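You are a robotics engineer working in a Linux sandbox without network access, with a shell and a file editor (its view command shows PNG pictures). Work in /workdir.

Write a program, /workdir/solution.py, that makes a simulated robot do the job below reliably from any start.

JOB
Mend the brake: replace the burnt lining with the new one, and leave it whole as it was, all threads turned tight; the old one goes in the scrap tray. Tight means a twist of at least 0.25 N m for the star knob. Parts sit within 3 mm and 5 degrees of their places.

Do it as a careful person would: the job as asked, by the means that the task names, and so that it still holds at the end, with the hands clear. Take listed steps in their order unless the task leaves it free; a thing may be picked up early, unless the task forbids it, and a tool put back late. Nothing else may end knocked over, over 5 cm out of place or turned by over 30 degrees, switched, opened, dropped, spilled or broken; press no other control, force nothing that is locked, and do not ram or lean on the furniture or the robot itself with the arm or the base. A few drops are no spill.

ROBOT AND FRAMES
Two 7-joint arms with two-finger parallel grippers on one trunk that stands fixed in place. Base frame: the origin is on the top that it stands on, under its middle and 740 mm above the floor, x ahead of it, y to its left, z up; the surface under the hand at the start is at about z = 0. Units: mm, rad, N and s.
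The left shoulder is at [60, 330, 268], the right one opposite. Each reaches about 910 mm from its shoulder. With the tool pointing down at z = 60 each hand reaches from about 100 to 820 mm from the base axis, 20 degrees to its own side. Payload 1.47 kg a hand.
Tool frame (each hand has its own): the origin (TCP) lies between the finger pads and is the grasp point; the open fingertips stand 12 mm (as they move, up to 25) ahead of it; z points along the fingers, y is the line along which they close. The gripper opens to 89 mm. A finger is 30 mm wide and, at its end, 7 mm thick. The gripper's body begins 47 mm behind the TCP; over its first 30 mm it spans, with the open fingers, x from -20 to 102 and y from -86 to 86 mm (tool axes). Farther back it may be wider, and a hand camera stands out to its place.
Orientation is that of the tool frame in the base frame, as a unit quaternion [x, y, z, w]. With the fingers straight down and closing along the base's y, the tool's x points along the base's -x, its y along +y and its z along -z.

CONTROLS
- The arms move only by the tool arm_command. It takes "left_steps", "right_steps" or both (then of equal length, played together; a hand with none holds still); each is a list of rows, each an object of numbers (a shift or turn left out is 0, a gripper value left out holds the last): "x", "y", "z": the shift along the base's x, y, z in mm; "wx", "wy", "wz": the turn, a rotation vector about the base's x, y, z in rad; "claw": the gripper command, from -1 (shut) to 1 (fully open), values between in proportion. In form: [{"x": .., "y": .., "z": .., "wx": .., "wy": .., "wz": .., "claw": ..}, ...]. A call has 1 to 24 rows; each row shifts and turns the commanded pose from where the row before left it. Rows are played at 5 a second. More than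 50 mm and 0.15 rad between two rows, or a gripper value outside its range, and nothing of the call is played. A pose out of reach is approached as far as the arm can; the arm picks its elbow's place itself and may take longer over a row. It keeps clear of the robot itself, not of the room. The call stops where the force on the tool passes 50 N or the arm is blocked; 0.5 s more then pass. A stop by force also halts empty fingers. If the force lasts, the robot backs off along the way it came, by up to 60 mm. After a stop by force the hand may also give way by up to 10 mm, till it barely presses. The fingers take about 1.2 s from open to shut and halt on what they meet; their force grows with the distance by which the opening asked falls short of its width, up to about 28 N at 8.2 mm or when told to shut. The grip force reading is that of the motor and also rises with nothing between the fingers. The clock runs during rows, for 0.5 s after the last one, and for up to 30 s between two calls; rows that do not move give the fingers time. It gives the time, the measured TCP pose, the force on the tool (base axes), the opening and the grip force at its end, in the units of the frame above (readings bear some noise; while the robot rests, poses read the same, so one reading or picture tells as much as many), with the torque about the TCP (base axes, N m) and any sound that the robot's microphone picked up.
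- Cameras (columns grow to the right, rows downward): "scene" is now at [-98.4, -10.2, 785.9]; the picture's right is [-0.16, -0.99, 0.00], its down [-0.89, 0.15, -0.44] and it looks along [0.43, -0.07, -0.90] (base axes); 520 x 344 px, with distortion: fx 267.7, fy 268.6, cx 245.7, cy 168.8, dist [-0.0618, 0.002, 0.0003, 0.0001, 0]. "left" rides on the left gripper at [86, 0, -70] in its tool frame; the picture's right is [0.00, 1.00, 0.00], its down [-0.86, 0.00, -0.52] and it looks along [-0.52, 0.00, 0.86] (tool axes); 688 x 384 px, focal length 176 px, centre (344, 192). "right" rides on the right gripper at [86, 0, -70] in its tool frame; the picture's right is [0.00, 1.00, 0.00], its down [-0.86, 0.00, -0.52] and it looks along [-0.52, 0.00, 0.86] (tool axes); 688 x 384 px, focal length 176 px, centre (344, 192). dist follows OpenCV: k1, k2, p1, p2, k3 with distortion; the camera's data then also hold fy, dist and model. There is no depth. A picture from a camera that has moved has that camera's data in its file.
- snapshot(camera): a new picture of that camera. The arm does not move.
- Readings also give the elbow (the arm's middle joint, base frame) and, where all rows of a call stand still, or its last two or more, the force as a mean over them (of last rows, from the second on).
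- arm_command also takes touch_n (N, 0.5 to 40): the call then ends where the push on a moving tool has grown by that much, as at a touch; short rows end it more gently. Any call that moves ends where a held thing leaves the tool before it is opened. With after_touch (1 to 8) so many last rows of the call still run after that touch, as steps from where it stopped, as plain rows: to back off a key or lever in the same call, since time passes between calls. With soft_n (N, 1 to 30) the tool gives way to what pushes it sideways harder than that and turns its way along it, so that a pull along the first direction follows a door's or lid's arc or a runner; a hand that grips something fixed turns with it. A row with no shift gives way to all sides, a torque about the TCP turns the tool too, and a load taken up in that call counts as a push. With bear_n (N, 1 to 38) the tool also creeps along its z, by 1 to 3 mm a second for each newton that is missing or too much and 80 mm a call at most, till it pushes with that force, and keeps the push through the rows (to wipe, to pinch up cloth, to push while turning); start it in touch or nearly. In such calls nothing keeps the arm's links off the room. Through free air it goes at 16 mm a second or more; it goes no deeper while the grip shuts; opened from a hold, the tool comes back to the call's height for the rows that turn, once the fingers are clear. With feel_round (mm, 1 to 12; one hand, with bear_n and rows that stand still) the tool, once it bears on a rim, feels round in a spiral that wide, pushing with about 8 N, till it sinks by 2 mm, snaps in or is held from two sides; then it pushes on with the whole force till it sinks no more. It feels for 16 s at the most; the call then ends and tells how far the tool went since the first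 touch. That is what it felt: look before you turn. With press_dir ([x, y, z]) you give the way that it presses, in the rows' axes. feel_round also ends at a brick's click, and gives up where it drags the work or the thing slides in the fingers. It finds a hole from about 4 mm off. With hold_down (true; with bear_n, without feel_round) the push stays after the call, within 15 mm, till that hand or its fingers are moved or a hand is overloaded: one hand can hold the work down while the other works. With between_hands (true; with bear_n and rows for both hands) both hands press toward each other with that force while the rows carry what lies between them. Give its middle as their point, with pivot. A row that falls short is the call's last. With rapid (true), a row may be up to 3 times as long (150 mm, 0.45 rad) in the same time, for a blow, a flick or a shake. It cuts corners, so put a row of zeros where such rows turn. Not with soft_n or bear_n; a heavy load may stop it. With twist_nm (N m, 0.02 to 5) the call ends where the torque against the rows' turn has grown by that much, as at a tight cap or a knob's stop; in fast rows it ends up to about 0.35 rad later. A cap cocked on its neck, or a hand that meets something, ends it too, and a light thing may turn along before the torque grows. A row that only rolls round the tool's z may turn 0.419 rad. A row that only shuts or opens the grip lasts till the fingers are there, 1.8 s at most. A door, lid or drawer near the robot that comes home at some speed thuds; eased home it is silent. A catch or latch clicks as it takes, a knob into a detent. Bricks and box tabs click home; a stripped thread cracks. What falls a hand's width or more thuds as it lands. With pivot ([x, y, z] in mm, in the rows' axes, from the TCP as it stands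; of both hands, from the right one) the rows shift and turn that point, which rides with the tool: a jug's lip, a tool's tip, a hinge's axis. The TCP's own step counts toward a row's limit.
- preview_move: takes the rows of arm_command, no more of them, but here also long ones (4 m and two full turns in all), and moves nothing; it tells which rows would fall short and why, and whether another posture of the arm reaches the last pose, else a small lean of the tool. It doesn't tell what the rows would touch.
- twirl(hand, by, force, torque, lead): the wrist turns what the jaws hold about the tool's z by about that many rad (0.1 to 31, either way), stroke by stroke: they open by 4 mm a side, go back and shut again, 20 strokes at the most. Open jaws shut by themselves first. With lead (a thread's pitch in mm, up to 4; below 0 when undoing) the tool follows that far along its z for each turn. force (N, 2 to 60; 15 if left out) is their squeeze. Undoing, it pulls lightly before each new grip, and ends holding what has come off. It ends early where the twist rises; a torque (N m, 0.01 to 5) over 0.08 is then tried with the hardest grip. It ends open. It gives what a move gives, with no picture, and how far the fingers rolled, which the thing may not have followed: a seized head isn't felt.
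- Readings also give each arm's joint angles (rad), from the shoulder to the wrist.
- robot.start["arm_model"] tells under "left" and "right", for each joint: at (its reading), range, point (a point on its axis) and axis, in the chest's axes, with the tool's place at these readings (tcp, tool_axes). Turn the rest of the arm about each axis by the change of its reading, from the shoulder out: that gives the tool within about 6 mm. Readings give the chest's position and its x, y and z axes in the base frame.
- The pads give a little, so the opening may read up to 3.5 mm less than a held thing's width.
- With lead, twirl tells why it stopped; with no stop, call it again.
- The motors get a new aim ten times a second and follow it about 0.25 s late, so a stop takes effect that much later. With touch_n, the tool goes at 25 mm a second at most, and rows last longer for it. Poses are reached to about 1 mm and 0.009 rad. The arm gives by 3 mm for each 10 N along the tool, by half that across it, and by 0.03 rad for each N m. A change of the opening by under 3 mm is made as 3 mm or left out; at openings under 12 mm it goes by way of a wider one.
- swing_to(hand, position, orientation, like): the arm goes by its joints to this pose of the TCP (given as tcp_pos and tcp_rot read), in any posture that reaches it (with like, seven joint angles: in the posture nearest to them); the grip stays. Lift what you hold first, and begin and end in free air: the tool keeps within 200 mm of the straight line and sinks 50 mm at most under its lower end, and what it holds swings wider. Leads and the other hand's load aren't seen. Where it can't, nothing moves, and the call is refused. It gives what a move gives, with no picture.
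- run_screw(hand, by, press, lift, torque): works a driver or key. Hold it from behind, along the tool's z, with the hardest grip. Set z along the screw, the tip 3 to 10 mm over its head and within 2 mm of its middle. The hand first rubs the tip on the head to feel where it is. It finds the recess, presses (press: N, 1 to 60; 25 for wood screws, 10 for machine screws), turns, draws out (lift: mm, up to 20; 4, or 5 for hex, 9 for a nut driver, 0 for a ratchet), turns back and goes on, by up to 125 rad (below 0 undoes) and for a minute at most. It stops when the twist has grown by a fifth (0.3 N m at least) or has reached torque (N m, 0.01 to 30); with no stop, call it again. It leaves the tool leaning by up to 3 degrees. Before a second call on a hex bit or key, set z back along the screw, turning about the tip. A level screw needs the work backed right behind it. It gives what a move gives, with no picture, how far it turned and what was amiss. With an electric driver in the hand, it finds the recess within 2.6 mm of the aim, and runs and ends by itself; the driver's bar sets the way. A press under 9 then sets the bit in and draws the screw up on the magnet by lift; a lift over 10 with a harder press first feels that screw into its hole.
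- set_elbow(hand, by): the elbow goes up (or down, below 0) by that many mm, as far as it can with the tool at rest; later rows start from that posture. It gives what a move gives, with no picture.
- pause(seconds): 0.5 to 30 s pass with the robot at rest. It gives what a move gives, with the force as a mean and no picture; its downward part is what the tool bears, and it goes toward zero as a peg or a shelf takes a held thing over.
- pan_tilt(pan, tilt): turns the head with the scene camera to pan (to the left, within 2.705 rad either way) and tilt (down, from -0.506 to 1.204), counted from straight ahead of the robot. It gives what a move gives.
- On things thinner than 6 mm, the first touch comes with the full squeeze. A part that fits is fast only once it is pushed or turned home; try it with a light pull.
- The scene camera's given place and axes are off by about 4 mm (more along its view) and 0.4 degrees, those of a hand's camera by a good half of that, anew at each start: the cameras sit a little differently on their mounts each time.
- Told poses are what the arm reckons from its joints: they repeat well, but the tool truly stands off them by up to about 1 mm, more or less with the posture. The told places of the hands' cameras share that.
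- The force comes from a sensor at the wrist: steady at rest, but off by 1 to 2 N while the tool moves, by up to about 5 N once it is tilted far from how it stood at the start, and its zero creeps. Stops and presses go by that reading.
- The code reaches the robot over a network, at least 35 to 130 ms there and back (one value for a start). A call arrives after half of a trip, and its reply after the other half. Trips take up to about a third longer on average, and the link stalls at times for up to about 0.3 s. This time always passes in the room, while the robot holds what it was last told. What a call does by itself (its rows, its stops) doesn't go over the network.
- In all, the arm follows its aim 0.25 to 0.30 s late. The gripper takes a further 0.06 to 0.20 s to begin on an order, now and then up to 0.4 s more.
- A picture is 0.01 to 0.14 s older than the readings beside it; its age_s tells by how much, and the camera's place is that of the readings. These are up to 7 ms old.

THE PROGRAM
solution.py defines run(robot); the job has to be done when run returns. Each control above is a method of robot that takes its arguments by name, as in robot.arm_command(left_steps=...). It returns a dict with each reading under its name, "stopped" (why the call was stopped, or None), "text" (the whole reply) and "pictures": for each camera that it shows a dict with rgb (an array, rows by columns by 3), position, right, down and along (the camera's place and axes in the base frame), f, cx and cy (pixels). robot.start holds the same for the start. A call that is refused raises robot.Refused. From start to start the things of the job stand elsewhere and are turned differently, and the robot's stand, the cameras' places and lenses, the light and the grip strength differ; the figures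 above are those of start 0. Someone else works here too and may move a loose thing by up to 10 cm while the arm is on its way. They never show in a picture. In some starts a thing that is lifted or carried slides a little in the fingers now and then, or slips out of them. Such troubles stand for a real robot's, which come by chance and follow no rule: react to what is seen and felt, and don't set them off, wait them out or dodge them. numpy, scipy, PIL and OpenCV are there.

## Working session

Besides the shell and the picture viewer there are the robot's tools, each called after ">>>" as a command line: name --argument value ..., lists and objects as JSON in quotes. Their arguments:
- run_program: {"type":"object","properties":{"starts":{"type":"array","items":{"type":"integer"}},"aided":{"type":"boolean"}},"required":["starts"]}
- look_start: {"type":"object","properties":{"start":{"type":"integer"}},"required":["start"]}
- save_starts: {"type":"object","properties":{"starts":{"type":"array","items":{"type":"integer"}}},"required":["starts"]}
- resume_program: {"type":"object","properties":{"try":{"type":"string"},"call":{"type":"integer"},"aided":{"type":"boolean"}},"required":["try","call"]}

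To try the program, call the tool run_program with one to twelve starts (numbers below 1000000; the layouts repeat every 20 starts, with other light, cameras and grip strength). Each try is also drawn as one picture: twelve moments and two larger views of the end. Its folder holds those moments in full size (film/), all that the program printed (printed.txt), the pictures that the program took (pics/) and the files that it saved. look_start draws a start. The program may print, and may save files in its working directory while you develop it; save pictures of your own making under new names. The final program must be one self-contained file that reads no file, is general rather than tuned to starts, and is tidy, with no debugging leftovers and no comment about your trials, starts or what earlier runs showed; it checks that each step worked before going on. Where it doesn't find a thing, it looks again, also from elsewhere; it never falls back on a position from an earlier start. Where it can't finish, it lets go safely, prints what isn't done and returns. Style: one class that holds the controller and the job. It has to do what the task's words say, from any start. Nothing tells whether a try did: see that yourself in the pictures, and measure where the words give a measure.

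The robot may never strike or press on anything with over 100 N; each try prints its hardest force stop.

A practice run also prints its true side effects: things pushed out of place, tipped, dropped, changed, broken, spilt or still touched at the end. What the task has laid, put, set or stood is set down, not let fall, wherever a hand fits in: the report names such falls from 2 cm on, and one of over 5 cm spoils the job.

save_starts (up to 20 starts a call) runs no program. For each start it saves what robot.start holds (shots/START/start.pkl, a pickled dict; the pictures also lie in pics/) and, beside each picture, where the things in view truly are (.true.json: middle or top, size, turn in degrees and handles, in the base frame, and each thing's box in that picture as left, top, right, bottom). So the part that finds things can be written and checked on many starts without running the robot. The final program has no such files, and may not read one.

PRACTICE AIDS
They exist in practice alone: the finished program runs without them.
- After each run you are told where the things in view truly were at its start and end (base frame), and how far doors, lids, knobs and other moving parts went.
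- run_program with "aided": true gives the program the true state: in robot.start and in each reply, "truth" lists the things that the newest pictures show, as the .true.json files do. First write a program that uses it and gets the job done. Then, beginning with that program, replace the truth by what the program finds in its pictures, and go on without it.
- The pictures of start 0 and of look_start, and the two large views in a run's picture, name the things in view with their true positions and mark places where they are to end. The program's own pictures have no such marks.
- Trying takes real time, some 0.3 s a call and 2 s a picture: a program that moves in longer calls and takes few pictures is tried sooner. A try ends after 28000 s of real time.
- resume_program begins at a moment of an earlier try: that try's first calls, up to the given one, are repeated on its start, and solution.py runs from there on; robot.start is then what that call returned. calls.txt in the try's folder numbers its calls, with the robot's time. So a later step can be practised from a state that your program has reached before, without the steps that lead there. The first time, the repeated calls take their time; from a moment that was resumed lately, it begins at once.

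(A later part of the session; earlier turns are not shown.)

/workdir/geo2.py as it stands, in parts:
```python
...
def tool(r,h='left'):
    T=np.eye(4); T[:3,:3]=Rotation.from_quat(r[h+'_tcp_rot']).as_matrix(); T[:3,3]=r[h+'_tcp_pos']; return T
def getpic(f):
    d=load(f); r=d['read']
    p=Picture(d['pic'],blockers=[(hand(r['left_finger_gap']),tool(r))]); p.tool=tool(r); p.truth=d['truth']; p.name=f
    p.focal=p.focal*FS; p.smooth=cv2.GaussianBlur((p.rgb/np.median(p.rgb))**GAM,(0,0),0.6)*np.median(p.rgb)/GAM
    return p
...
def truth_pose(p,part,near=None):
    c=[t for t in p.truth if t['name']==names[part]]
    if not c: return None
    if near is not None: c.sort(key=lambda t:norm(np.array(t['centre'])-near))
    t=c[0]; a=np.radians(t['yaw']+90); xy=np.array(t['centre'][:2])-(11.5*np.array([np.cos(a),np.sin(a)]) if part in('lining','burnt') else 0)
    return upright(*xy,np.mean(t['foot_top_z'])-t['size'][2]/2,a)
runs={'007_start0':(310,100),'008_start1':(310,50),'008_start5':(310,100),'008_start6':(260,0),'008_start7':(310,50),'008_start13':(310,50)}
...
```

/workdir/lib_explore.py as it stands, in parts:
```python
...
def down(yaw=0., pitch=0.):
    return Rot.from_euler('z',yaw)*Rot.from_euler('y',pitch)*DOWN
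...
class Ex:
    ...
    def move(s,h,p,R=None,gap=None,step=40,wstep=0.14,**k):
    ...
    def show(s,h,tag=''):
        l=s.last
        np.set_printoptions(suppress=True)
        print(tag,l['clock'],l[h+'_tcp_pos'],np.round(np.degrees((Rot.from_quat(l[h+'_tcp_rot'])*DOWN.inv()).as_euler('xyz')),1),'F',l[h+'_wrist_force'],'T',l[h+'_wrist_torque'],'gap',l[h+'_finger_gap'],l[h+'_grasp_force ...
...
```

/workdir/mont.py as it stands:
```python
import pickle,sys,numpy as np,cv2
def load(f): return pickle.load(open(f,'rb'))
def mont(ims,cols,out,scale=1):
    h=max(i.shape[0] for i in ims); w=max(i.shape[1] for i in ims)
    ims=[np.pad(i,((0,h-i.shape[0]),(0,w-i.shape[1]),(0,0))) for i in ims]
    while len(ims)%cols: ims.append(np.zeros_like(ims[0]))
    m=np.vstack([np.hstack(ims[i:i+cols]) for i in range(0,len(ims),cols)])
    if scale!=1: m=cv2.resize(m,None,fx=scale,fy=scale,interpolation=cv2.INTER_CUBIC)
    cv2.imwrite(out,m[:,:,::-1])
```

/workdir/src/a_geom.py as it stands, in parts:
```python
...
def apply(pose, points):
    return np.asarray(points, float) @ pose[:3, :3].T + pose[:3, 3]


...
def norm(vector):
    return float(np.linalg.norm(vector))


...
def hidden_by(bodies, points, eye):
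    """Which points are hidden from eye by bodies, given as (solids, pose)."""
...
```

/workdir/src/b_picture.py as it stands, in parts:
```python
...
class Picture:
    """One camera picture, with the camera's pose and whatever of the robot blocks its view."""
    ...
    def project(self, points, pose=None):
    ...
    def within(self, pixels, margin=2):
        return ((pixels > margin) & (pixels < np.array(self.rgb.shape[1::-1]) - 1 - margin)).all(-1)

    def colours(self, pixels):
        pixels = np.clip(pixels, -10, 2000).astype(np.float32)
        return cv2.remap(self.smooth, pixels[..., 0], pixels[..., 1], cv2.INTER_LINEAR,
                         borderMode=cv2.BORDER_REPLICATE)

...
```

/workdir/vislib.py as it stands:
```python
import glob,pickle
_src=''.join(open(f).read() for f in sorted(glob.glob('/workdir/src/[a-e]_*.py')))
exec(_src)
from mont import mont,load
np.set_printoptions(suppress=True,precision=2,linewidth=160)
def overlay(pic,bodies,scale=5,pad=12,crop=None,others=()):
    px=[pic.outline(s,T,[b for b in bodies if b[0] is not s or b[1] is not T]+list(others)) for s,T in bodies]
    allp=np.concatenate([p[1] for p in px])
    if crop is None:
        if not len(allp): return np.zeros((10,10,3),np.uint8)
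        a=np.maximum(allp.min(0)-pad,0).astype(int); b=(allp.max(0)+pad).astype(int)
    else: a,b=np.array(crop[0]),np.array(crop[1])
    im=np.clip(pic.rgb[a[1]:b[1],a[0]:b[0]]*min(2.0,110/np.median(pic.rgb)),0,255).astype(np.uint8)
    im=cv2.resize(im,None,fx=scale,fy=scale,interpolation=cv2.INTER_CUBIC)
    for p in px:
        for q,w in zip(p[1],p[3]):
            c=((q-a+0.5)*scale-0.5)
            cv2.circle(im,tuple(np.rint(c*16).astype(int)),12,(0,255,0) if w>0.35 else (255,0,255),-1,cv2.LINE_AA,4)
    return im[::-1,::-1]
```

```bash
cd /workdir; cat > tmp/lay.py <<'EOF'
import json,numpy as np
for s in range(20):
    th=[]
    for c in('scene','left','right'): th+=json.load(open(f'shots/{s}/pics/000_{c}.true.json'))['things']
    g=lambda n,f=lambda t:True:next((t for t in th if t['name']==n and f(t)),None)
    L=g('lining',lambda t:t['centre'][2]<10); K=g('star knob'); T=g('scrap tray'); F=g('brake leaflet')
    a=np.radians(L['yaw']+90); c=np.array(L['centre'][:2])-11.5*np.array([np.cos(a),np.sin(a)])
    b=np.radians(F['yaw']+90); n=np.array([np.cos(b),np.sin(b)]); fc=np.array(F['centre'][:2])
    print(s,'brake',K['centre'][:2],'lin',c.round(),'fork',round(np.degrees(a)+180)%360-180,'d_brake',round(np.linalg.norm(c-K['centre'][:2])),'d_sh',round(np.linalg.norm(c-[60,330])),'az',round(np.degrees(np.arctan2(c[1]-330,c[0]-60))),'d_leaf',round((fc-c)@n-96),'brake_leaf',round((fc-K['centre'][:2])@n-96),'tray',T['centre'][:2],round(np.linalg.norm(np.array(T['centre'][:2])-K['centre'][:2])),'tray_leaf',round((fc-T['centre'][:2])@n-96))
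EOF
python3 tmp/lay.py; head -40 runs/010_start0/printed.txt
```

```text
0 brake [310.0, 100.0] lin [204. 119.] fork -145 d_brake 107 d_sh 256 az -56 d_leaf 255 brake_leaf 148 tray [358.0, -197.0] 301 tray_leaf 35
1 brake [310.0, 50.0] lin [289. 201.] fork 151 d_brake 153 d_sh 263 az -29 d_leaf 268 brake_leaf 211 tray [454.0, -218.0] 304 tray_leaf 7
2 brake [260.0, 150.0] lin [116. 173.] fork 39 d_brake 146 d_sh 167 az -70 d_leaf 311 brake_leaf 167 tray [187.0, 0.0] 167 tray_leaf 237
3 brake [260.0, 100.0] lin [202. 218.] fork 25 d_brake 132 d_sh 180 az -38 d_leaf 195 brake_leaf 160 tray [214.0, -81.0] 187 tray_leaf 240
4 brake [310.0, 50.0] lin [220. 127.] fork 40 d_brake 118 d_sh 259 az -52 d_leaf 288 brake_leaf 185 tray [268.0, -128.0] 183 tray_leaf 192
 3.1 [249.8, -520.5, 379.5] [ 0.1  0.1 -0.1] F [0.0, 0.1, 0.0] T [-0.01, 0.0, 0.0] gap 88.8 0.1
clock: 7.8
left_tcp_pos: [330.0, 129.7, 250.1]
left_tcp_rot: [0.709, -0.705, -0.001, 0.001]
left_wrist_force: [0.1, -0.1, 0.1]
left_wrist_torque: [0.02, 0.02, -0.01]
left_finger_gap: 88.8
left_grasp_force: 0.1
left_joint angles: [0.894, -0.483, -0.222, 2.424, -0.108, 1.196, -0.829]
left_elbow: [12.0, 408.0, 550.8]
right_tcp_pos: [249.9, -520.2, 379.9]
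right_tcp_rot: [0.001, 1.0, 0.0, -0.001]
right_wrist_force: [0.1, 0.0, -0.1]
right_wrist_torque: [-0.01, 0.01, -0.01]
right_finger_gap: 88.8
right_grasp_force: 0.1
right_joint angles: [0.972, -1.33, -0.595, 2.082, -0.735, 2.196, -2.813]
right_elbow: [-70.0, -573.2, 380.1]
left joints allow a turn about the tool's z of: [3.316, -4.712]
chest position: [0.0, -0.0, 267.9]
chest axes: [[1.0, 0.0, 0.0], [0.0, 1.0, 0.0], [0.0, 0.0, 1.0]]
head pan, tilt: [-0.164, 1.117]
(125, 180) azimuth -67 dist 163
every row is in reach ['stopped', 'text', 'every row is in reach', 'truth', 'pictures']
  pitch -35        Y Y Y Y Y Y      
  pitch -20        Y Y Y Y Y Y      
left hand would fall short: row 4 (row 4: joint 2, 4 at its end (1 is at the shoulder); short by 39.0 mm and 0.0 rad; another posture of the arm reaches the last pose) ['stopped', 'text', 'left hand would fall short', 'truth', 'pictures']
  pitch   0  . o o o o o o o o o o .
  pitch  20  Y Y Y             Y Y Y
  pitch  35  Y Y Y             Y Y Y
(154, 241) azimuth -43 dist 129
  pitch -35          o Y Y Y Y .    
  pitch -20          . Y Y Y Y .    
left hand would fall short: row 4 (row 4: joint 2, 4 at its end (1 is at the shoulder); short by 89.0 mm and 0.0 rad; no clear posture reaches the last pose from here; it does with the tool turned by [0.0, 0.262, 0.0] rad about the base axes) ['stopped', 'text', 'left hand would fall short', 'truth', 'pictures']
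  pitch   0  . . . . . o o o o . . .
  pitch  20  . . Y .             . Y
  pitch  35  Y Y Y .             o Y
(181, 319) azimuth -5 dist 121
  pitch -35            . o Y Y Y .  
  pitch -20            . . Y Y Y .  Traceback (most recent call last):
  File "/workdir/tmp/lay.py", line 9, in <module>
    print(s,'brake',K['centre'][:2],'lin',c.round(),'fork',round(np.degrees(a)+180)%360-180,'d_brake',round(np.linalg.norm(c-K['centre'][:2])),'d_sh',round(np.linalg.norm(c-[60,330])),'az',round(np.degrees(np.arctan2(c[1]-330,c[0]-60))),'d_leaf',round((fc-c)@n-96),'brake_leaf',round((fc-K['centre'][:2])@n-96),'tray',T['centre'][:2],round(np.linalg.norm(np.array(T['centre'][:2])-K['centre'][:2])),'tray_leaf',round((fc-T['centre'][:2])@n-96))
                                                                                                                                                                                                                                                                                                                              ~^^^^^^^^^^
TypeError: 'NoneType' object is not subscriptable
```

```bash
cd /workdir; sed -i "s/    a=np.radians(L\['yaw'\]+90)/    T=T or {'centre':np.zeros(3)}\n    if L is None: print(s,'no lining in view'); continue\n&/" tmp/lay.py; python3 tmp/lay.py
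```

```text
0 brake [310.0, 100.0] lin [204. 119.] fork -145 d_brake 107 d_sh 256 az -56 d_leaf 255 brake_leaf 148 tray [358.0, -197.0] 301 tray_leaf 35
1 brake [310.0, 50.0] lin [289. 201.] fork 151 d_brake 153 d_sh 263 az -29 d_leaf 268 brake_leaf 211 tray [454.0, -218.0] 304 tray_leaf 7
2 brake [260.0, 150.0] lin [116. 173.] fork 39 d_brake 146 d_sh 167 az -70 d_leaf 311 brake_leaf 167 tray [187.0, 0.0] 167 tray_leaf 237
3 brake [260.0, 100.0] lin [202. 218.] fork 25 d_brake 132 d_sh 180 az -38 d_leaf 195 brake_leaf 160 tray [214.0, -81.0] 187 tray_leaf 240
4 brake [310.0, 50.0] lin [220. 127.] fork 40 d_brake 118 d_sh 259 az -52 d_leaf 288 brake_leaf 185 tray [268.0, -128.0] 183 tray_leaf 192
5 brake [310.0, 100.0] lin [173. 327.] fork -43 d_brake 265 d_sh 113 az -2 d_leaf 322 brake_leaf 231 tray [0. 0.] 326 tray_leaf 554
6 brake [260.0, 0.0] lin [399. 132.] fork 50 d_brake 192 d_sh 392 az -30 d_leaf 119 brake_leaf 260 tray [227.0, -278.0] 280 tray_leaf 297
7 brake [310.0, 50.0] lin [273. 300.] fork -33 d_brake 253 d_sh 215 az -8 d_leaf 222 brake_leaf 151 tray [301.0, -167.0] 217 tray_leaf 130
8 brake [310.0, 50.0] lin [406. 175.] fork 53 d_brake 158 d_sh 379 az -24 d_leaf 78 brake_leaf 174 tray [203.0, -200.0] 272 tray_leaf 281
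9 brake [310.0, 100.0] lin [318. 267.] fork 173 d_brake 167 d_sh 266 az -14 d_leaf 146 brake_leaf 149 tray [0. 0.] 326 tray_leaf 455Traceback (most recent call last):
  File "/workdir/tmp/lay.py", line 10, in <module>
    b=np.radians(F['yaw']+90); n=np.array([np.cos(b),np.sin(b)]); fc=np.array(F['centre'][:2])
                 ~^^^^^^^
TypeError: 'NoneType' object is not subscriptable
```

```bash
cd /workdir; sed -i "s/    T=T or {'centre':np.zeros(3)}/&\n    F=F or {'centre':np.zeros(3),'yaw':0}/" tmp/lay.py; python3 tmp/lay.py | tail -10
cat > tmp/m2.py <<'EOF'
import sys; sys.path.insert(0,'/workdir')
from vislib import *
ims=[load(f'shots/{s}/start.pkl')['pictures']['scene']['rgb'] for s in (1,2,5,8,9,10,14,16,19)]
mont(ims,3,'tmp/m1.png',1)
EOF
python3 tmp/m2.py
```

```text
10 brake [310.0, 50.0] lin [277. 150.] fork -143 d_brake 105 d_sh 282 az -40 d_leaf -246 brake_leaf -146 tray [202.0, -193.0] 266 tray_leaf 97
11 brake [310.0, 50.0] lin [336. 188.] fork -140 d_brake 141 d_sh 310 az -27 d_leaf 161 brake_leaf 202 tray [308.0, -149.0] 199 tray_leaf 224
12 brake [260.0, 50.0] lin [199. 364.] fork 27 d_brake 320 d_sh 143 az 14 d_leaf 246 brake_leaf 185 tray [224.0, -209.0] 261 tray_leaf 221
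13 brake [310.0, 50.0] lin [340. 178.] fork -130 d_brake 131 d_sh 319 az -28 d_leaf 200 brake_leaf 210 tray [384.0, -162.0] 225 tray_leaf 104
14 brake [310.0, 50.0] lin [175. 230.] fork 111 d_brake 225 d_sh 152 az -41 d_leaf 388 brake_leaf 213 tray [315.0, -266.0] 316 tray_leaf 132
15 brake [310.0, 50.0] lin [456. 122.] fork -115 d_brake 163 d_sh 447 az -28 d_leaf 98 brake_leaf 234 tray [239.0, -112.0] 177 tray_leaf 285
16 brake [310.0, 50.0] lin [272. 238.] fork -167 d_brake 191 d_sh 231 az -24 d_leaf 266 brake_leaf 170 tray [289.0, -231.0] 282 tray_leaf 98
17 brake [310.0, 50.0] lin [147. 232.] fork 54 d_brake 244 d_sh 131 az -48 d_leaf 407 brake_leaf 207 tray [214.0, -167.0] 237 tray_leaf 252
18 brake [310.0, 150.0] lin [202. 255.] fork 98 d_brake 151 d_sh 160 az -28 d_leaf 261 brake_leaf 183 tray [366.0, -163.0] 318 tray_leaf 210
19 brake [310.0, 150.0] lin [396. 129.] fork 55 d_brake 89 d_sh 392 az -31 d_leaf 158 brake_leaf 237 tray [301.0, -140.0] 290 tray_leaf 311
```

View /workdir/tmp/m1.png

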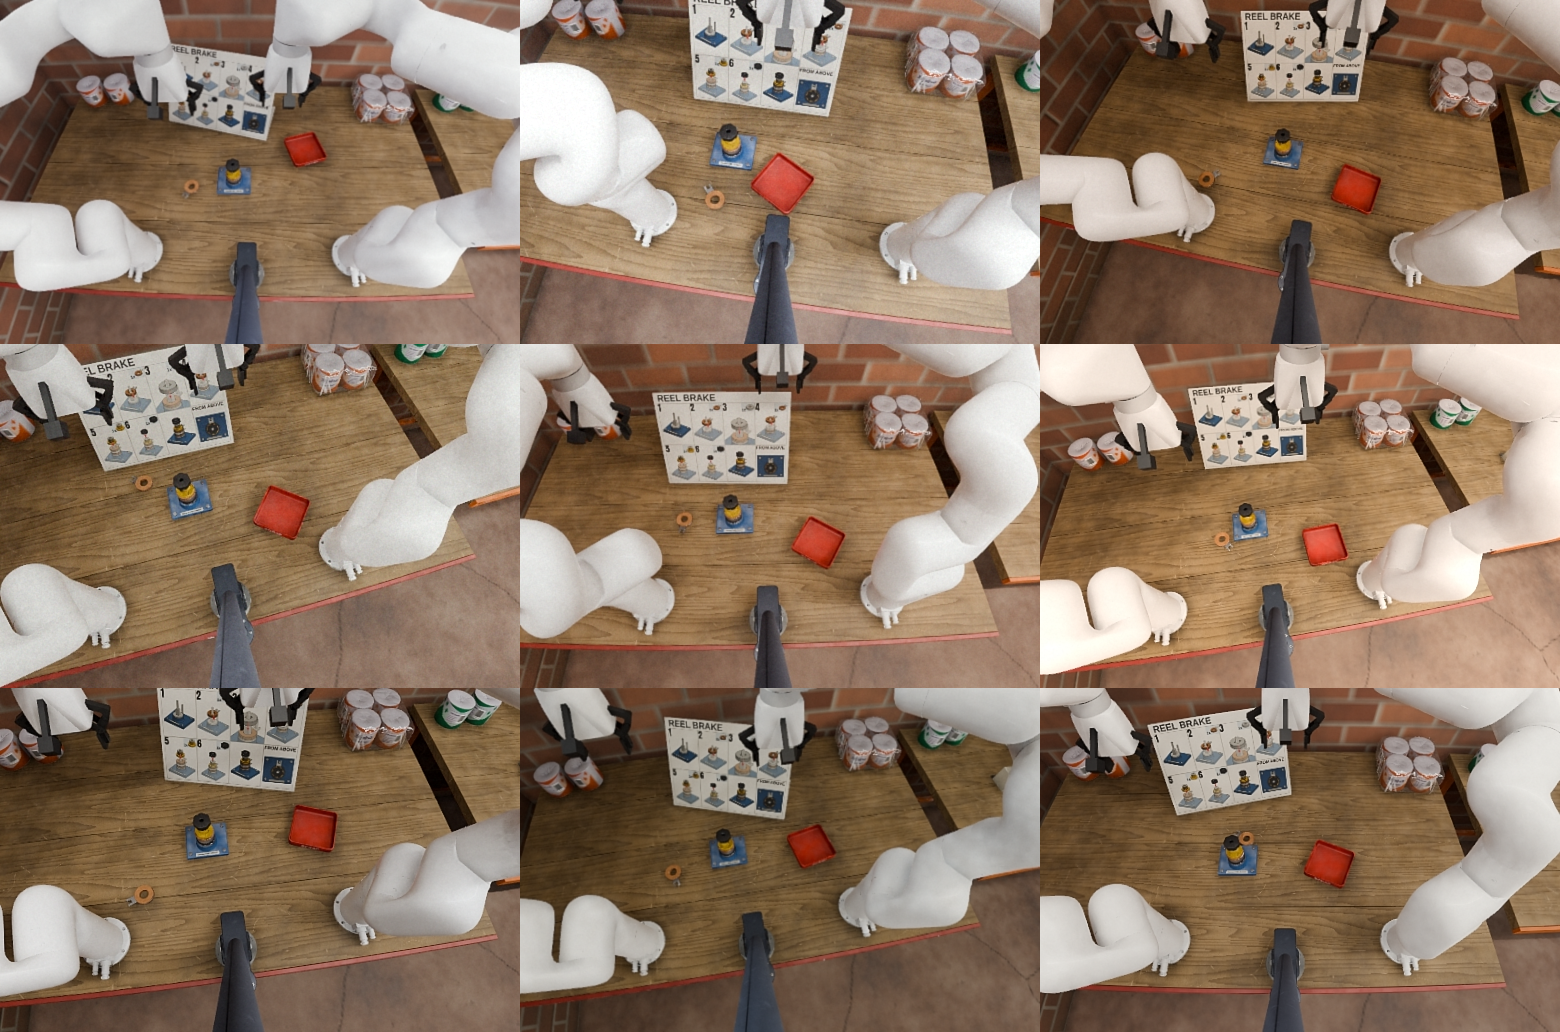

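```bash
cd /workdir; cat lib_explore.py > solution.py; cat >> solution.py <<'EOF'

def run(robot):
    e=Ex(robot); h='right'
    e.move('left',[330,560,380],down())
    e.show('left')
    e.move(h,[330,0,250],down())
    e.move(h,[330,0,250],down(1.57))
    print(e.last['text'])
    for P in [(116,173),(147,232),(175,230),(202,255),(173,327),(199,364),(120,250),(170,420)]:
        print(P,'dist',round(np.hypot(P[0]-60,P[1]+330)))
        for pitch in (-25,0,25):
            line=''
            for yaw in range(-60,271,30):
                R=down(np.radians(yaw),np.radians(pitch))
                tcp=np.array([*P,5.5])-R.apply([0,0,15.])
                p0,R0=e.aim[h]
                d=tcp+[0,0,150]-p0
                w=(R*down(np.radians(yaw)).inv()).as_rotvec()
                rows=[dict(wz=float(np.radians(yaw)-1.57)),dict(wx=float(w[0]),wy=float(w[1]),wz=float(w[2])),dict(x=float(d[0]),y=float(d[1]),z=float(d[2])),dict(z=-150.)]
                r=robot.preview_move(right_steps=rows)
                bad='would fall short' in r['text']
                if (bad and yaw==90 and pitch==0): print(r['text'])
                line+=(' o' if bad and 'nother posture' in r['text'] else ' .' if bad else ' Y')
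            print('  pitch',str(pitch).rjust(3),line)
EOF
```

```text
(no output)
```

>>> run_program --starts '[17]' --aided true

```text
start 17: the program ran to its end; ended at 36 s after 291 calls; force stops 0; side effects: none; picture: runs/011_start17/film.png
truly, at the start (base frame, mm): lining middle [154.0, 241.0, 6.0], turned -36.0 degrees; brake disc middle [310.0, 50.0, 58.0], turned -90.0 degrees; lining middle [322.0, 50.0, 69.0], turned -90.0 degrees; spring plate middle [310.0, 50.0, 91.0], turned -90.0 degrees; star knob middle [310.0, 50.0, 119.0], turned -90.0 degrees; burnt lining middle [322.0, 50.0, 46.0], turned -90.0 degrees; scrap top [214.0, -167.0, 4.0], turned -96.0 degrees; scrap tray middle [214.0, -167.0, 13.0], turned -96.0 degrees; brake leaflet middle [624.0, 61.0, 133.0], turned -103.0 degrees
truly, at the end (base frame, mm): lining middle [154.0, 241.0, 6.0], turned -36.0 degrees; brake disc middle [310.0, 50.0, 58.0], turned -90.0 degrees; lining middle [322.0, 50.0, 69.0], turned -90.0 degrees; spring plate middle [310.0, 50.0, 91.0], turned -90.0 degrees; star knob middle [310.0, 50.0, 119.0], turned -90.0 degrees; burnt lining middle [322.0, 50.0, 46.0], turned -90.0 degrees; scrap top [214.0, -167.0, 4.0], turned -96.0 degrees; scrap tray middle [214.0, -167.0, 13.0], turned -96.0 degrees; brake leaflet middle [624.0, 61.0, 133.0], turned -103.0 degrees
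uld fall short: row 3, 4 (row 3: joint 1 at its end (1 is at the shoulder); short by 78.0 mm and 0.0 rad; another posture of the arm reaches the last pose)
  pitch   0  . o o o o o o o o o o .
  pitch  25  o o o o o . . . o o o o
(147, 232) dist 569
  pitch -25  . . . . o o o o o . . .
right hand would fall short: row 3, 4 (row 3: joint 1 at its end (1 is at the shoulder); short by 133.0 mm and 0.017 rad; another posture of the arm reaches the last pose)
  pitch   0  . . . . . o o o . . . .
  pitch  25  o o o . . . . . . . o o
(175, 230) dist 572
  pitch -25  . . . . o o o o o o . .
right hand would fall short: row 3, 4 (row 3: joint 1 at its end (1 is at the shoulder); short by 124.0 mm and 0.0 rad; another posture of the arm reaches the last pose)
  pitch   0  . . o . . o o o o . . o
  pitch  25  o o o o . . . . . . o o
(202, 255) dist 602
  pitch -25  . . . . o o o o o o . .
right hand would fall short: row 3, 4 (row 3: joint 1 at its end (1 is at the shoulder); short by 144.0 mm and 0.0 rad; another posture of the arm reaches the last pose)
  pitch   0  . . o o . o o o o o . o
  pitch  25  o o o o . . . . . . . o
(173, 327) dist 667
  pitch -25  . . . . . . . o o . . .
right hand would fall short: row 3, 4 (row 3: joint 1, 7 at its end (1 is at the shoulder); short by 221.0 mm and 0.0 rad; no clear posture reaches the last pose from here)
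  pitch   0  . . . . . . . . . . . .
  pitch  25  . . . . . . . . . . . .
(199, 364) dist 708
  pitch -25  . . . . . . o o . . . .
right hand would fall short: row 3, 4 (row 3: joint 1, 7 at its end (1 is at the shoulder); short by 251.0 mm and 0.0 rad; no clear posture reaches the last pose from here; it does with the tool turned by [0.367, 0.367, 0.0] rad about the base axes)
  pitch   0  . o . . o . . o o o o .
  pitch  25  o o . . . . . . . . . .
(120, 250) dist 583
  pitch -25  . . . . . o o o . . . .
right hand would fall short: row 3, 4 (row 3: joint 1 at its end (1 is at the shoulder); short by 159.0 mm and 0.0 rad; no clear posture reaches the last pose from here; it does with the tool turned by [0.524, 0.0, 0.0] rad about the base axes)
  pitch   0  . . . . . . . . . . . .
  pitch  25  . . . . . . . . . . . .
(170, 420) dist 758
  pitch -25  . . . . . . . o . . . .
right hand would fall short: row 3, 4 (row 3: joint 1, 7 at its end (1 is at the shoulder); short by 312.0 mm and 0.0 rad; no clear posture reaches the last pose from here)
  pitch   0  . . . . . . . . . . . .
  pitch  25  . o . . . . . . . . . .
```

```bash
cd /workdir; cat runs/011_start17/printed.txt
```

```text
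 2.6 [330.1, 560.0, 380.2] [-0.2 -0.1 -0.1] F [0.0, -0.2, -0.2] T [0.03, -0.01, 0.0] gap 88.8 0.0
clock: 7.3
left_tcp_pos: [330.0, 560.3, 380.2]
left_tcp_rot: [0.002, 1.0, -0.001, 0.001]
left_wrist_force: [0.1, -0.2, -0.2]
left_wrist_torque: [0.03, 0.01, 0.0]
left_finger_gap: 88.8
left_grasp_force: 0.1
left_joint angles: [1.065, -1.15, -0.803, 1.901, -0.836, 2.056, -2.958]
left_elbow: [-29.1, 569.0, 420.8]
right_tcp_pos: [329.9, 0.1, 249.7]
right_tcp_rot: [0.708, -0.706, 0.001, -0.002]
right_wrist_force: [0.1, 0.1, -0.2]
right_wrist_torque: [-0.02, 0.02, 0.0]
right_finger_gap: 88.8
right_grasp_force: 0.1
right_joint angles: [2.599, -1.089, -1.166, 2.066, -0.962, 1.655, -3.065]
right_elbow: [298.9, -417.9, 422.0]
right joints allow a turn about the tool's z of: [6.283, 0.0]
chest position: [-0.2, 0.0, 267.9]
chest axes: [[1.0, 0.0001, 0.0], [-0.0001, 1.0, 0.0], [0.0, 0.0, 1.0]]
head pan, tilt: [0.056, 1.133]
(116, 173) dist 506
  pitch -25  . . o o Y o o o o o o .
right hand would fall short: row 3, 4 (row 3: joint 1 at its end (1 is at the shoulder); short by 78.0 mm and 0.0 rad; another posture of the arm reaches the last pose)
  pitch   0  . o o o o o o o o o o .
  pitch  25  o o o o o . . . o o o o
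(147, 232) dist 569
  pitch -25  . . . . o o o o o . . .
right hand would fall short: row 3, 4 (row 3: joint 1 at its end (1 is at the shoulder); short by 133.0 mm and 0.017 rad; another posture of the arm reaches the last pose)
  pitch   0  . . . . . o o o . . . .
  pitch  25  o o o . . . . . . . o o
(175, 230) dist 572
  pitch -25  . . . . o o o o o o . .
right hand would fall short: row 3, 4 (row 3: joint 1 at its end (1 is at the shoulder); short by 124.0 mm and 0.0 rad; another posture of the arm reaches the last pose)
  pitch   0  . . o . . o o o o . . o
  pitch  25  o o o o . . . . . . o o
(202, 255) dist 602
  pitch -25  . . . . o o o o o o . .
right hand would fall short: row 3, 4 (row 3: joint 1 at its end (1 is at the shoulder); short by 144.0 mm and 0.0 rad; another posture of the arm reaches the last pose)
  pitch   0  . . o o . o o o o o . o
  pitch  25  o o o o . . . . . . . o
(173, 327) dist 667
  pitch -25  . . . . . . . o o . . .
right hand would fall short: row 3, 4 (row 3: joint 1, 7 at its end (1 is at the shoulder); short by 221.0 mm and 0.0 rad; no clear posture reaches the last pose from here)
  pitch   0  . . . . . . . . . . . .
  pitch  25  . . . . . . . . . . . .
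(199, 364) dist 708
  pitch -25  . . . . . . o o . . . .
right hand would fall short: row 3, 4 (row 3: joint 1, 7 at its end (1 is at the shoulder); short by 251.0 mm and 0.0 rad; no clear posture reaches the last pose from here; it does with the tool turned by [0.367, 0.367, 0.0] rad about the base axes)
  pitch   0  . o . . o . . o o o o .
  pitch  25  o o . . . . . . . . . .
(120, 250) dist 583
  pitch -25  . . . . . o o o . . . .
right hand would fall short: row 3, 4 (row 3: joint 1 at its end (1 is at the shoulder); short by 159.0 mm and 0.0 rad; no clear posture reaches the last pose from here; it does with the tool turned by [0.524, 0.0, 0.0] rad about the base axes)
  pitch   0  . . . . . . . . . . . .
  pitch  25  . . . . . . . . . . . .
(170, 420) dist 758
  pitch -25  . . . . . . . o . . . .
right hand would fall short: row 3, 4 (row 3: joint 1, 7 at its end (1 is at the shoulder); short by 312.0 mm and 0.0 rad; no clear posture reaches the last pose from here)
  pitch   0  . . . . . . . . . . . .
  pitch  25  . o . . . . . . . . . .
```

```bash
cd /workdir; sed -i 's/down(1.57)/down(-1.57)/; s/range(-60,271,30)/range(90,-241,-30)/; s/np.radians(yaw)-1.57/np.radians(yaw)+1.57/; s/yaw==90/yaw==-90/' solution.py
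```

```text
(no output)
```

>>> run_program --starts '[17]' --aided true

```text
start 17: the program ran to its end; ended at 37 s after 291 calls; force stops 0; side effects: none; picture: runs/012_start17/film.png
truly, at the start (base frame, mm): lining middle [154.0, 241.0, 6.0], turned -36.0 degrees; brake disc middle [310.0, 50.0, 58.0], turned -90.0 degrees; lining middle [322.0, 50.0, 69.0], turned -90.0 degrees; spring plate middle [310.0, 50.0, 91.0], turned -90.0 degrees; star knob middle [310.0, 50.0, 119.0], turned -90.0 degrees; burnt lining middle [322.0, 50.0, 46.0], turned -90.0 degrees; scrap top [214.0, -167.0, 4.0], turned -96.0 degrees; scrap tray middle [214.0, -167.0, 13.0], turned -96.0 degrees; brake leaflet middle [624.0, 61.0, 133.0], turned -103.0 degrees
truly, at the end (base frame, mm): lining middle [154.0, 241.0, 6.0], turned -36.0 degrees; brake disc middle [310.0, 50.0, 58.0], turned -90.0 degrees; lining middle [322.0, 50.0, 69.0], turned -90.0 degrees; spring plate middle [310.0, 50.0, 91.0], turned -90.0 degrees; star knob middle [310.0, 50.0, 119.0], turned -90.0 degrees; burnt lining middle [322.0, 50.0, 46.0], turned -90.0 degrees; scrap top [214.0, -167.0, 4.0], turned -96.0 degrees; scrap tray middle [214.0, -167.0, 13.0], turned -96.0 degrees; brake leaflet middle [624.0, 61.0, 133.0], turned -103.0 degrees
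.045, 2.145, -0.007, 1.154, -0.681]
right_elbow: [65.9, -326.0, 566.1]
right joints allow a turn about the tool's z of: [3.665, -2.443]
chest position: [-0.2, 0.0, 267.9]
chest axes: [[1.0, 0.0, 0.0], [0.0, 1.0, 0.0], [0.0, 0.0, 1.0]]
head pan, tilt: [0.056, 1.133]
(116, 173) dist 506
  pitch -25  o Y Y Y . . . Y Y Y Y Y
right hand would fall short: row 3, 4 (row 3: the arm would meet the other arm; short by 9.0 mm and 0.0 rad; no clear posture reaches the last pose from here; it does with the tool turned by [0.0, 0.262, 0.0] rad about the base axes)
  pitch   0  o Y Y Y Y . . Y Y Y Y Y
  pitch  25  . o Y Y Y Y Y Y Y Y . .
(147, 232) dist 569
  pitch -25  o Y . . . . . . . Y Y Y
right hand would fall short: row 3, 4 (row 3: the arm would meet the other arm; short by 4.0 mm and 0.0 rad; no clear posture reaches the last pose from here; it does with the tool turned by [0.0, 0.262, 0.0] rad about the base axes)
  pitch   0  o . . . . . . . . . Y Y
  pitch  25  . . . Y Y Y Y Y . . . .
(175, 230) dist 572
  pitch -25  o Y . . . . . . Y Y Y Y
  pitch   0  o . . Y . . Y . . Y Y Y
  pitch  25  . . Y Y Y Y Y Y . . . .
(202, 255) dist 602
  pitch -25  o . . . . . . . Y Y Y Y
  pitch   0  o . Y Y . . Y . Y Y Y Y
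  pitch  25  . . Y Y Y Y Y . . . . .
(173, 327) dist 667
  pitch -25  . . . . . . . . . Y Y .
right hand would fall short: row 3, 4 (row 3: the arm would meet the other arm; short by 61.0 mm and 0.0 rad; no clear posture reaches the last pose from here)
  pitch   0  . . . . . . . . . . . .
  pitch  25  . . . . . . . . . . . .
(199, 364) dist 708
  pitch -25  . . . . . . . . . . Y Y
right hand would fall short: row 3, 4 (row 3: the arm would meet the other arm; short by 63.0 mm and 0.0 rad; no clear posture reaches the last pose from here; it does with the tool turned by [0.367, 0.367, 0.0] rad about the base axes)
  pitch   0  . o . . o . . Y Y Y Y .
  pitch  25  . . . . Y Y . . . . . .
(120, 250) dist 583
  pitch -25  o . . . . . . . . . o Y
right hand would fall short: row 3, 4 (row 3: the arm would meet the other arm; short by 48.0 mm and 0.0 rad; no clear posture reaches the last pose from here)
  pitch   0  . . . . . . . . . . . .
  pitch  25  . . . . . . . . . . . .
(170, 420) dist 758
  pitch -25  . . . . . . . . . . o .
right hand would fall short: row 3, 4 (row 3: the arm would meet the other arm; short by 137.0 mm and 0.0 rad; no clear posture reaches the last pose from here)
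  pitch   0  . . . . . . . . . . . .
  pitch  25  . . . . o . . . . . . .
```

```bash
cd /workdir; tail -45 runs/012_start17/printed.txt | cut -c1-150
```

```text
right_grasp_force: 0.1
right_joint angles: [0.932, -0.155, -0.045, 2.145, -0.007, 1.154, -0.681]
right_elbow: [65.9, -326.0, 566.1]
right joints allow a turn about the tool's z of: [3.665, -2.443]
chest position: [-0.2, 0.0, 267.9]
chest axes: [[1.0, 0.0, 0.0], [0.0, 1.0, 0.0], [0.0, 0.0, 1.0]]
head pan, tilt: [0.056, 1.133]
(116, 173) dist 506
  pitch -25  o Y Y Y . . . Y Y Y Y Y
right hand would fall short: row 3, 4 (row 3: the arm would meet the other arm; short by 9.0 mm and 0.0 rad; no clear posture reaches the last pose fr
  pitch   0  o Y Y Y Y . . Y Y Y Y Y
  pitch  25  . o Y Y Y Y Y Y Y Y . .
(147, 232) dist 569
  pitch -25  o Y . . . . . . . Y Y Y
right hand would fall short: row 3, 4 (row 3: the arm would meet the other arm; short by 4.0 mm and 0.0 rad; no clear posture reaches the last pose fr
  pitch   0  o . . . . . . . . . Y Y
  pitch  25  . . . Y Y Y Y Y . . . .
(175, 230) dist 572
  pitch -25  o Y . . . . . . Y Y Y Y
  pitch   0  o . . Y . . Y . . Y Y Y
  pitch  25  . . Y Y Y Y Y Y . . . .
(202, 255) dist 602
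  pitch -25  o . . . . . . . Y Y Y Y
  pitch   0  o . Y Y . . Y . Y Y Y Y
  pitch  25  . . Y Y Y Y Y . . . . .
(173, 327) dist 667
  pitch -25  . . . . . . . . . Y Y .
right hand would fall short: row 3, 4 (row 3: the arm would meet the other arm; short by 61.0 mm and 0.0 rad; no clear posture reaches the last pose f
  pitch   0  . . . . . . . . . . . .
  pitch  25  . . . . . . . . . . . .
(199, 364) dist 708
  pitch -25  . . . . . . . . . . Y Y
right hand would fall short: row 3, 4 (row 3: the arm would meet the other arm; short by 63.0 mm and 0.0 rad; no clear posture reaches the last pose f
  pitch   0  . o . . o . . Y Y Y Y .
  pitch  25  . . . . Y Y . . . . . .
(120, 250) dist 583
  pitch -25  o . . . . . . . . . o Y
right hand would fall short: row 3, 4 (row 3: the arm would meet the other arm; short by 48.0 mm and 0.0 rad; no clear posture reaches the last pose f
  pitch   0  . . . . . . . . . . . .
  pitch  25  . . . . . . . . . . . .
(170, 420) dist 758
  pitch -25  . . . . . . . . . . o .
right hand would fall short: row 3, 4 (row 3: the arm would meet the other arm; short by 137.0 mm and 0.0 rad; no clear posture reaches the last pose 
  pitch   0  . . . . . . . . . . . .
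  pitch  25  . . . . o . . . . . . .
```

```bash
cd /workdir; cat > tmp/col.py <<'EOF'
import sys; sys.path.insert(0,'/workdir')
from geo2 import *
import json
def ring(r,z,n=60): a=np.linspace(0,2*np.pi,n,endpoint=False); return np.c_[r*np.cos(a),r*np.sin(a),np.full(n,z)]
def med(p,pts):
    px=p.project(pts); ok=p.within(px)&~hidden_by(p.blockers,pts,p.eye)
    return np.median(p.colours(px[ok][None])[0],0) if ok.sum()>5 else np.full(3,np.nan)
def feat(c,t):
    l=np.log((c+4)/(t+4)); return np.array([l[0]-l[1],l[2]-l[1],l.mean()])
face=dict(knob=(15,24),spring=(20,8),lining=(19,11),disc=(18,13),burnt=(19,11))
res={}
for run in runs:
    for f in sorted(glob.glob(f'runs/{run}/*.pkl')):
        n=os.path.basename(f)[:-4]; part,_,kind=n.partition('_')
        if not(kind.startswith('table') or kind=='held') or part not in face: continue
        p=getpic(f); T=truth_pose(p,part,p.tool[:3,3])
        if T is None: continue
        t=med(p,np.concatenate([ring(r,0)+[*T[:2,3],0] for r in(70,100,130)]))
        c=med(p,apply(T,ring(*face[part])))
        res.setdefault((part,kind[:4]),[]).append(feat(c,t))
        if part=='disc' and kind=='held': res.setdefault(('burnt','seat'),[]).append(feat(med(p,ring(19,51)+[*runs[run],0]),t))
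for s in range(20):
    d=load(f'shots/{s}/start.pkl')
    th=[]
    for c in('scene','left','right'): th+=json.load(open(f'shots/{s}/pics/000_{c}.true.json'))['things']
    g=lambda n,f=lambda t:True:next((t for t in th if t['name']==n and f(t)),None)
    L=g('lining',lambda t:t['centre'][2]<10); K=g('star knob'); T=g('scrap tray') or g('scrap')
    a=np.radians(L['yaw']+90); c=np.array(L['centre'][:2])-11.5*np.array([np.cos(a),np.sin(a)])
    for cam in('scene','left'):
        p=Picture(d['pictures'][cam])
        t=med(p,np.concatenate([ring(r,0)+[*K['centre'][:2],0] for r in(100,130,160)]))
        res.setdefault(('table',cam),[]).append(feat(t,np.full(3,100.)))
        res.setdefault(('new',cam),[]).append(feat(med(p,ring(19,11)+[*c,0]),t))
        res.setdefault(('plate',cam),[]).append(feat(med(p,ring(40,12.7)+[*K['centre'][:2],0]),t))
        if T: res.setdefault(('tray',cam),[]).append(feat(med(p,ring(30,4)+[*T.get('centre',T.get('top'))[:2],0]),t))
for k,v in res.items():
    v=np.array(v); print(k,len(v),'min',np.nanmin(v,0),'med',np.nanmedian(v,0),'max',np.nanmax(v,0))
EOF
python3 tmp/col.py
```

```text
('burnt', 'held') 1 min [ 0.04  0.01 -0.22] med [ 0.04  0.01 -0.22] max [ 0.04  0.01 -0.22]
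('burnt', 'tabl') 2 min [-0.59  0.23  0.04] med [-0.32  0.27  0.35] max [-0.04  0.32  0.66]
('disc', 'held') 6 min [-0.14  0.13 -0.31] med [ 0.02  0.15 -0.17] max [0.04 0.23 0.12]
('burnt', 'seat') 6 min [-0.13  0.11 -1.11] med [ 0.    0.14 -0.95] max [0.04 0.23 0.04]
('disc', 'tabl') 14 min [-0.31  0.21 -0.18] med [-0.18  0.32  0.22] max [0.01 0.44 0.49]
('knob', 'held') 6 min [-0.03  0.14 -1.78] med [-0.01  0.17 -1.46] max [ 0.02  0.22 -1.4 ]
('knob', 'tabl') 17 min [-0.18  0.22 -1.49] med [-0.15  0.31 -0.9 ] max [-0.03  0.39 -0.58]
('lining', 'held') 6 min [ 0.3  -0.89 -1.18] med [ 0.33 -0.58 -0.81] max [ 0.4  -0.4  -0.57]
('lining', 'tabl') 17 min [ 0.1  -0.45 -0.22] med [ 0.15 -0.17  0.12] max [0.23 0.01 0.19]
('spring', 'held') 6 min [-0.02 -2.19 -0.98] med [-0.01 -1.02 -0.54] max [ 0.04 -0.63 -0.27]
('spring', 'tabl') 17 min [-0.13 -2.25 -0.42] med [ 0.   -0.74  0.1 ] max [ 0.09 -0.02  0.32]
('table', 'scene') 20 min [ 0.16 -0.56 -0.44] med [ 0.26 -0.42 -0.1 ] max [ 0.38 -0.31  0.3 ]
('new', 'scene') 20 min [ 0.01 -0.26 -0.39] med [ 0.12 -0.09  0.06] max [ 0.18 -0.01  0.23]
('plate', 'scene') 20 min [-0.56  0.49 -0.06] med [-0.35  0.57  0.1 ] max [-0.27  0.75  0.24]
('tray', 'scene') 20 min [ 0.62 -1.3  -0.93] med [ 0.93 -0.06 -0.33] max [ 1.19  0.14 -0.04]
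('table', 'left') 20 min [ 0.17 -0.44 -0.26] med [ 0.21 -0.33  0.12] max [ 0.31 -0.22  0.48]
('new', 'left') 20 min [ 0.1  -0.25 -0.06] med [ 0.15 -0.13  0.06] max [ 0.18 -0.    0.22]
('plate', 'left') 20 min [-0.42  0.14 -0.24] med [-0.24  0.36 -0.07] max [ 0.03  0.51 -0.01]
('tray', 'left') 20 min [ 0.07  0.07 -0.29] med [0.41 0.22 0.11] max [0.8  0.28 0.24]
```

```bash
cd /workdir; python3 - <<'EOF'
import pickle,numpy as np
np.set_printoptions(suppress=True,precision=2,linewidth=170)
for s in range(20):
    d=pickle.load(open(f'shots/{s}/start.pkl','rb'))
    p=d['pictures']['left']
    print(s,d['left_tcp_pos'],np.array(d['left_joint angles']),d['right_tcp_pos'],np.array(d['right_joint angles'])[[0,6]],p['position']-d['left_tcp_pos'],d['left_finger_gap'])
EOF
cat runs/008_start1/printed.txt | head -20; cat runs/008_start1/calls.txt | head -20
```

```text
0 [307.4, 242.8, 383.5] [ 1.12 -0.82 -0.43  2.17 -0.32  1.73 -2.38] [316.9, -49.8, 371.5] [ 0.73 -2.33] [-86.2   0.6  70. ] 88.8
1 [342.0, 190.7, 343.9] [ 1.09 -0.64 -0.44  2.21 -0.26  1.52 -2.4 ] [382.1, -84.5, 336.9] [ 0.81 -2.46] [-86.1   0.7  69.8] 88.7
2 [404.7, 421.7, 379.6] [-0.94 -0.47  0.5   1.99  0.22  1.57  2.66] [319.3, 26.6, 386.4] [ 0.86 -2.21] [-86.2  -0.3  69.6] 88.8
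3 [426.9, 463.1, 367.6] [-1.13 -0.37  0.62  1.93  0.21  1.52  2.59] [390.2, -33.0, 314.2] [ 0.64 -2.42] [-86.6  -0.2  69.9] 88.8
4 [397.0, 237.4, 345.3] [ 1.46 -0.74 -0.79  2.09 -0.51  1.62 -2.35] [381.7, -87.1, 378.5] [ 0.83 -2.46] [-85.7  -0.9  69.6] 88.8
5 [343.3, 310.3, 367.9] [ 0.96 -0.81 -0.53  2.18 -0.38  1.69 -2.6 ] [390.5, -23.8, 407.4] [ 0.68 -2.4 ] [-85.6   0.6  70. ] 88.8
6 [357.3, 160.7, 404.7] [ 1.13 -0.48 -0.43  1.94 -0.2   1.65 -2.41] [358.2, -158.5, 392.0] [ 1.14 -2.4 ] [-85.1   0.8  70. ] 88.8
7 [328.6, 213.4, 406.8] [ 1.17 -0.68 -0.45  2.04 -0.28  1.73 -2.38] [388.2, -51.3, 311.6] [ 0.63 -2.45] [-84.9   0.2  69.7] 88.7
8 [342.9, 189.3, 358.4] [ 1.09 -0.62 -0.43  2.16 -0.25  1.56 -2.4 ] [382.7, -82.5, 349.3] [ 0.77 -2.46] [-86.3  -0.7  69.9] 88.7
9 [400.6, 385.4, 316.1] [-0.59 -0.49  0.34  2.22  0.16  1.39  2.82] [503.7, -40.2, 356.2] [ 0.18 -2.5 ] [-85.    0.5  70.5] 88.8
10 [339.0, 195.8, 364.0] [ 1.16 -0.66 -0.47  2.15 -0.29  1.59 -2.37] [374.8, -113.7, 399.1] [ 0.96 -2.45] [-86.5  -0.5  69.7] 88.7
11 [400.7, 230.6, 320.7] [ 1.44 -0.72 -0.82  2.15 -0.51  1.54 -2.36] [379.5, -95.9, 360.7] [ 0.81 -2.47] [-85.2  -0.4  70. ] 88.7
12 [385.3, 256.2, 393.9] [ 1.21 -0.64 -0.64  1.98 -0.36  1.69 -2.52] [380.8, -91.6, 369.6] [ 0.79 -2.47] [-84.9  -0.2  70.2] 88.9
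13 [384.8, 257.5, 323.2] [ 1.42 -0.85 -0.78  2.2  -0.56  1.61 -2.33] [380.5, -92.1, 343.8] [ 0.8  -2.47] [-85.7  -0.9  69.9] 88.8
14 [383.2, 259.7, 349.9] [ 1.35 -0.78 -0.73  2.13 -0.49  1.65 -2.4 ] [376.0, -109.4, 369.1] [ 0.93 -2.46] [-86.2  -0.4  70. ] 88.8
15 [347.3, 183.1, 386.9] [ 1.11 -0.57 -0.43  2.05 -0.23  1.62 -2.41] [366.5, -137.4, 325.2] [ 1.05 -2.42] [-86.7  -0.8  69.8] 88.8
16 [387.3, 254.2, 413.5] [ 1.51 -0.75 -0.74  1.89 -0.49  1.83 -2.35] [373.8, -116.5, 341.9] [ 0.96 -2.45] [-86.2  -0.1  70.5] 88.8
17 [393.3, 242.2, 324.3] [ 1.43 -0.78 -0.8   2.17 -0.53  1.58 -2.35] [370.5, -126.3, 319.0] [ 0.98 -2.44] [-86.6  -0.1  70. ] 88.8
18 [366.1, 401.7, 317.6] [-0.6  -0.59  0.28  2.29  0.15  1.42  2.75] [463.2, 7.8, 354.3] [ 0.53 -2.42] [-84.8   0.3  69.7] 89.0
19 [403.9, 373.9, 330.8] [ 0.99 -0.72 -0.78  2.15 -0.48  1.56 -2.78] [462.9, -2.8, 342.9] [ 0.49 -2.44] [-84.8   0.4  70.1] 88.8
[310.  50.] [array([ 300, -100]), array([390, 180]), array([360, 280]), array([ 260, -190])]
   stopped: stopped in row 4 (left hand): the force on the tool changed by as much as was asked; the commanded pose now lies on the row's line, as far along as th
 pull9 101.0 [310.8, 49.3, 146.9] [ -0.1   0.1 163. ] F [-0.1, -0.6, 0.1] T [-0.03, 0.03, -0.01] gap 45.3 27.8
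   stopped: stopped in row 4 (left hand): the force on the tool changed by as much as was asked; the commanded pose now lies on the row's line, as far along as th
 pull10 111.3 [310.4, 50.2, 149.9] [  0.3   0.1 162.6] F [0.2, -0.9, -0.6] T [-0.05, -0.02, 0.0] gap 45.3 27.2
 pull11 121.3 [309.1, 50.9, 152.1] [  0.1  -0.1 163. ] F [-0.1, 0.3, -0.7] T [-0.05, -0.01, -0.01] gap 45.3 26.9
knob up 125.4 [309.2, 50.5, 165.2] [-0.2 -0.2  0.3] F [0.0, 0.2, -0.5] T [-0.03, 0.0, -0.01] gap 45.3 26.5
       ('star knob', (310.0, 51.0, 145.0)) (100.0, 2, [132.0, 158.0])
   stopped: stopped in row 6 (left hand): the force on the tool changed by as much as was asked; the commanded pose now lies on the row's line, as far along as th
put knob 130.4 [299.5, -100.1, 32.7] [-0.3 -0.1  0.1] F [0.1, 0.2, 0.3] T [-0.02, 0.02, 0.0] gap 45.3 26.5
grip spring 143.7 [310.2, 50.5, 100.1] [-0.1  0.   0. ] F [-0.2, -0.3, 0.1] T [0.0, -0.03, -0.01] gap 48.0 28.0
lift 147.2 [309.9, 50.8, 164.5] [-0.1  0.   0. ] F [-0.1, -0.1, -1.6] T [0.01, -0.01, -0.01] gap 48.0 27.6
   stopped: stopped in row 6 (left hand): the force on the tool changed by as much as was asked; the commanded pose now lies on the row's line, as far along as th
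put spring 152.1 [390.0, 180.6, 24.9] [-0.1  0.   0. ] F [0.5, -0.4, 0.1] T [-0.01, 0.02, 0.01] gap 48.0 27.4
grip lining 165.8 [310.0, 50.6, 88.0] [ 0.1 -0.1  0.1] F [0.0, 0.2, 0.5] T [-0.02, 0.0, -0.01] gap 52.1 26.7
lift 169.8 [310.2, 49.3, 164.6] [ 0.1 -0.1  0.1] F [-0.3, 0.1, -0.5] T [-0.02, -0.03, -0.01] gap 52.1 27.6
   stopped: stopped in row 7 (left hand): the force on the tool changed by as much as was asked; the commanded pose now lies on the row's line, as far along as th
put lining 175.0 [360.4, 279.0, 23.8] [ 0.2 -0.1  0.1] F [0.2, 0.2, -0.3] T [-0.02, -0.01, -0.01] gap 52.1 26.6
grip disc 188.6 [309.8, 49.9, 76.2] [-0.3 -0.1 -0.2] F [-0.8, -2.1, 2.1] T [-0.02, 0.02, 0.0] gap 49.9 27.1
lift 192.9 [309.7, 51.1, 165.7] [-0.1  0.1 -0. ] F [-0.1, 0.0, -1.7] T [0.01, -0.01, 0.0] gap 49.9 26.8
1 2.6 s arm_command
2 4.4 s arm_command
3 6.2 s arm_command
4 7.1 s arm_command
5 7.2 s snapshot
6 9.0 s arm_command
7 9.8 s arm_command
8 9.9 s snapshot
9 11.5 s arm_command
10 12.4 s arm_command
11 12.4 s snapshot
12 15.1 s arm_command
13 15.9 s arm_command
14 16.0 s snapshot
15 18.0 s arm_command
16 18.9 s arm_command
17 19.0 s snapshot
18 22.0 s arm_command
19 25.0 s arm_command
20 26.1 s arm_command
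```

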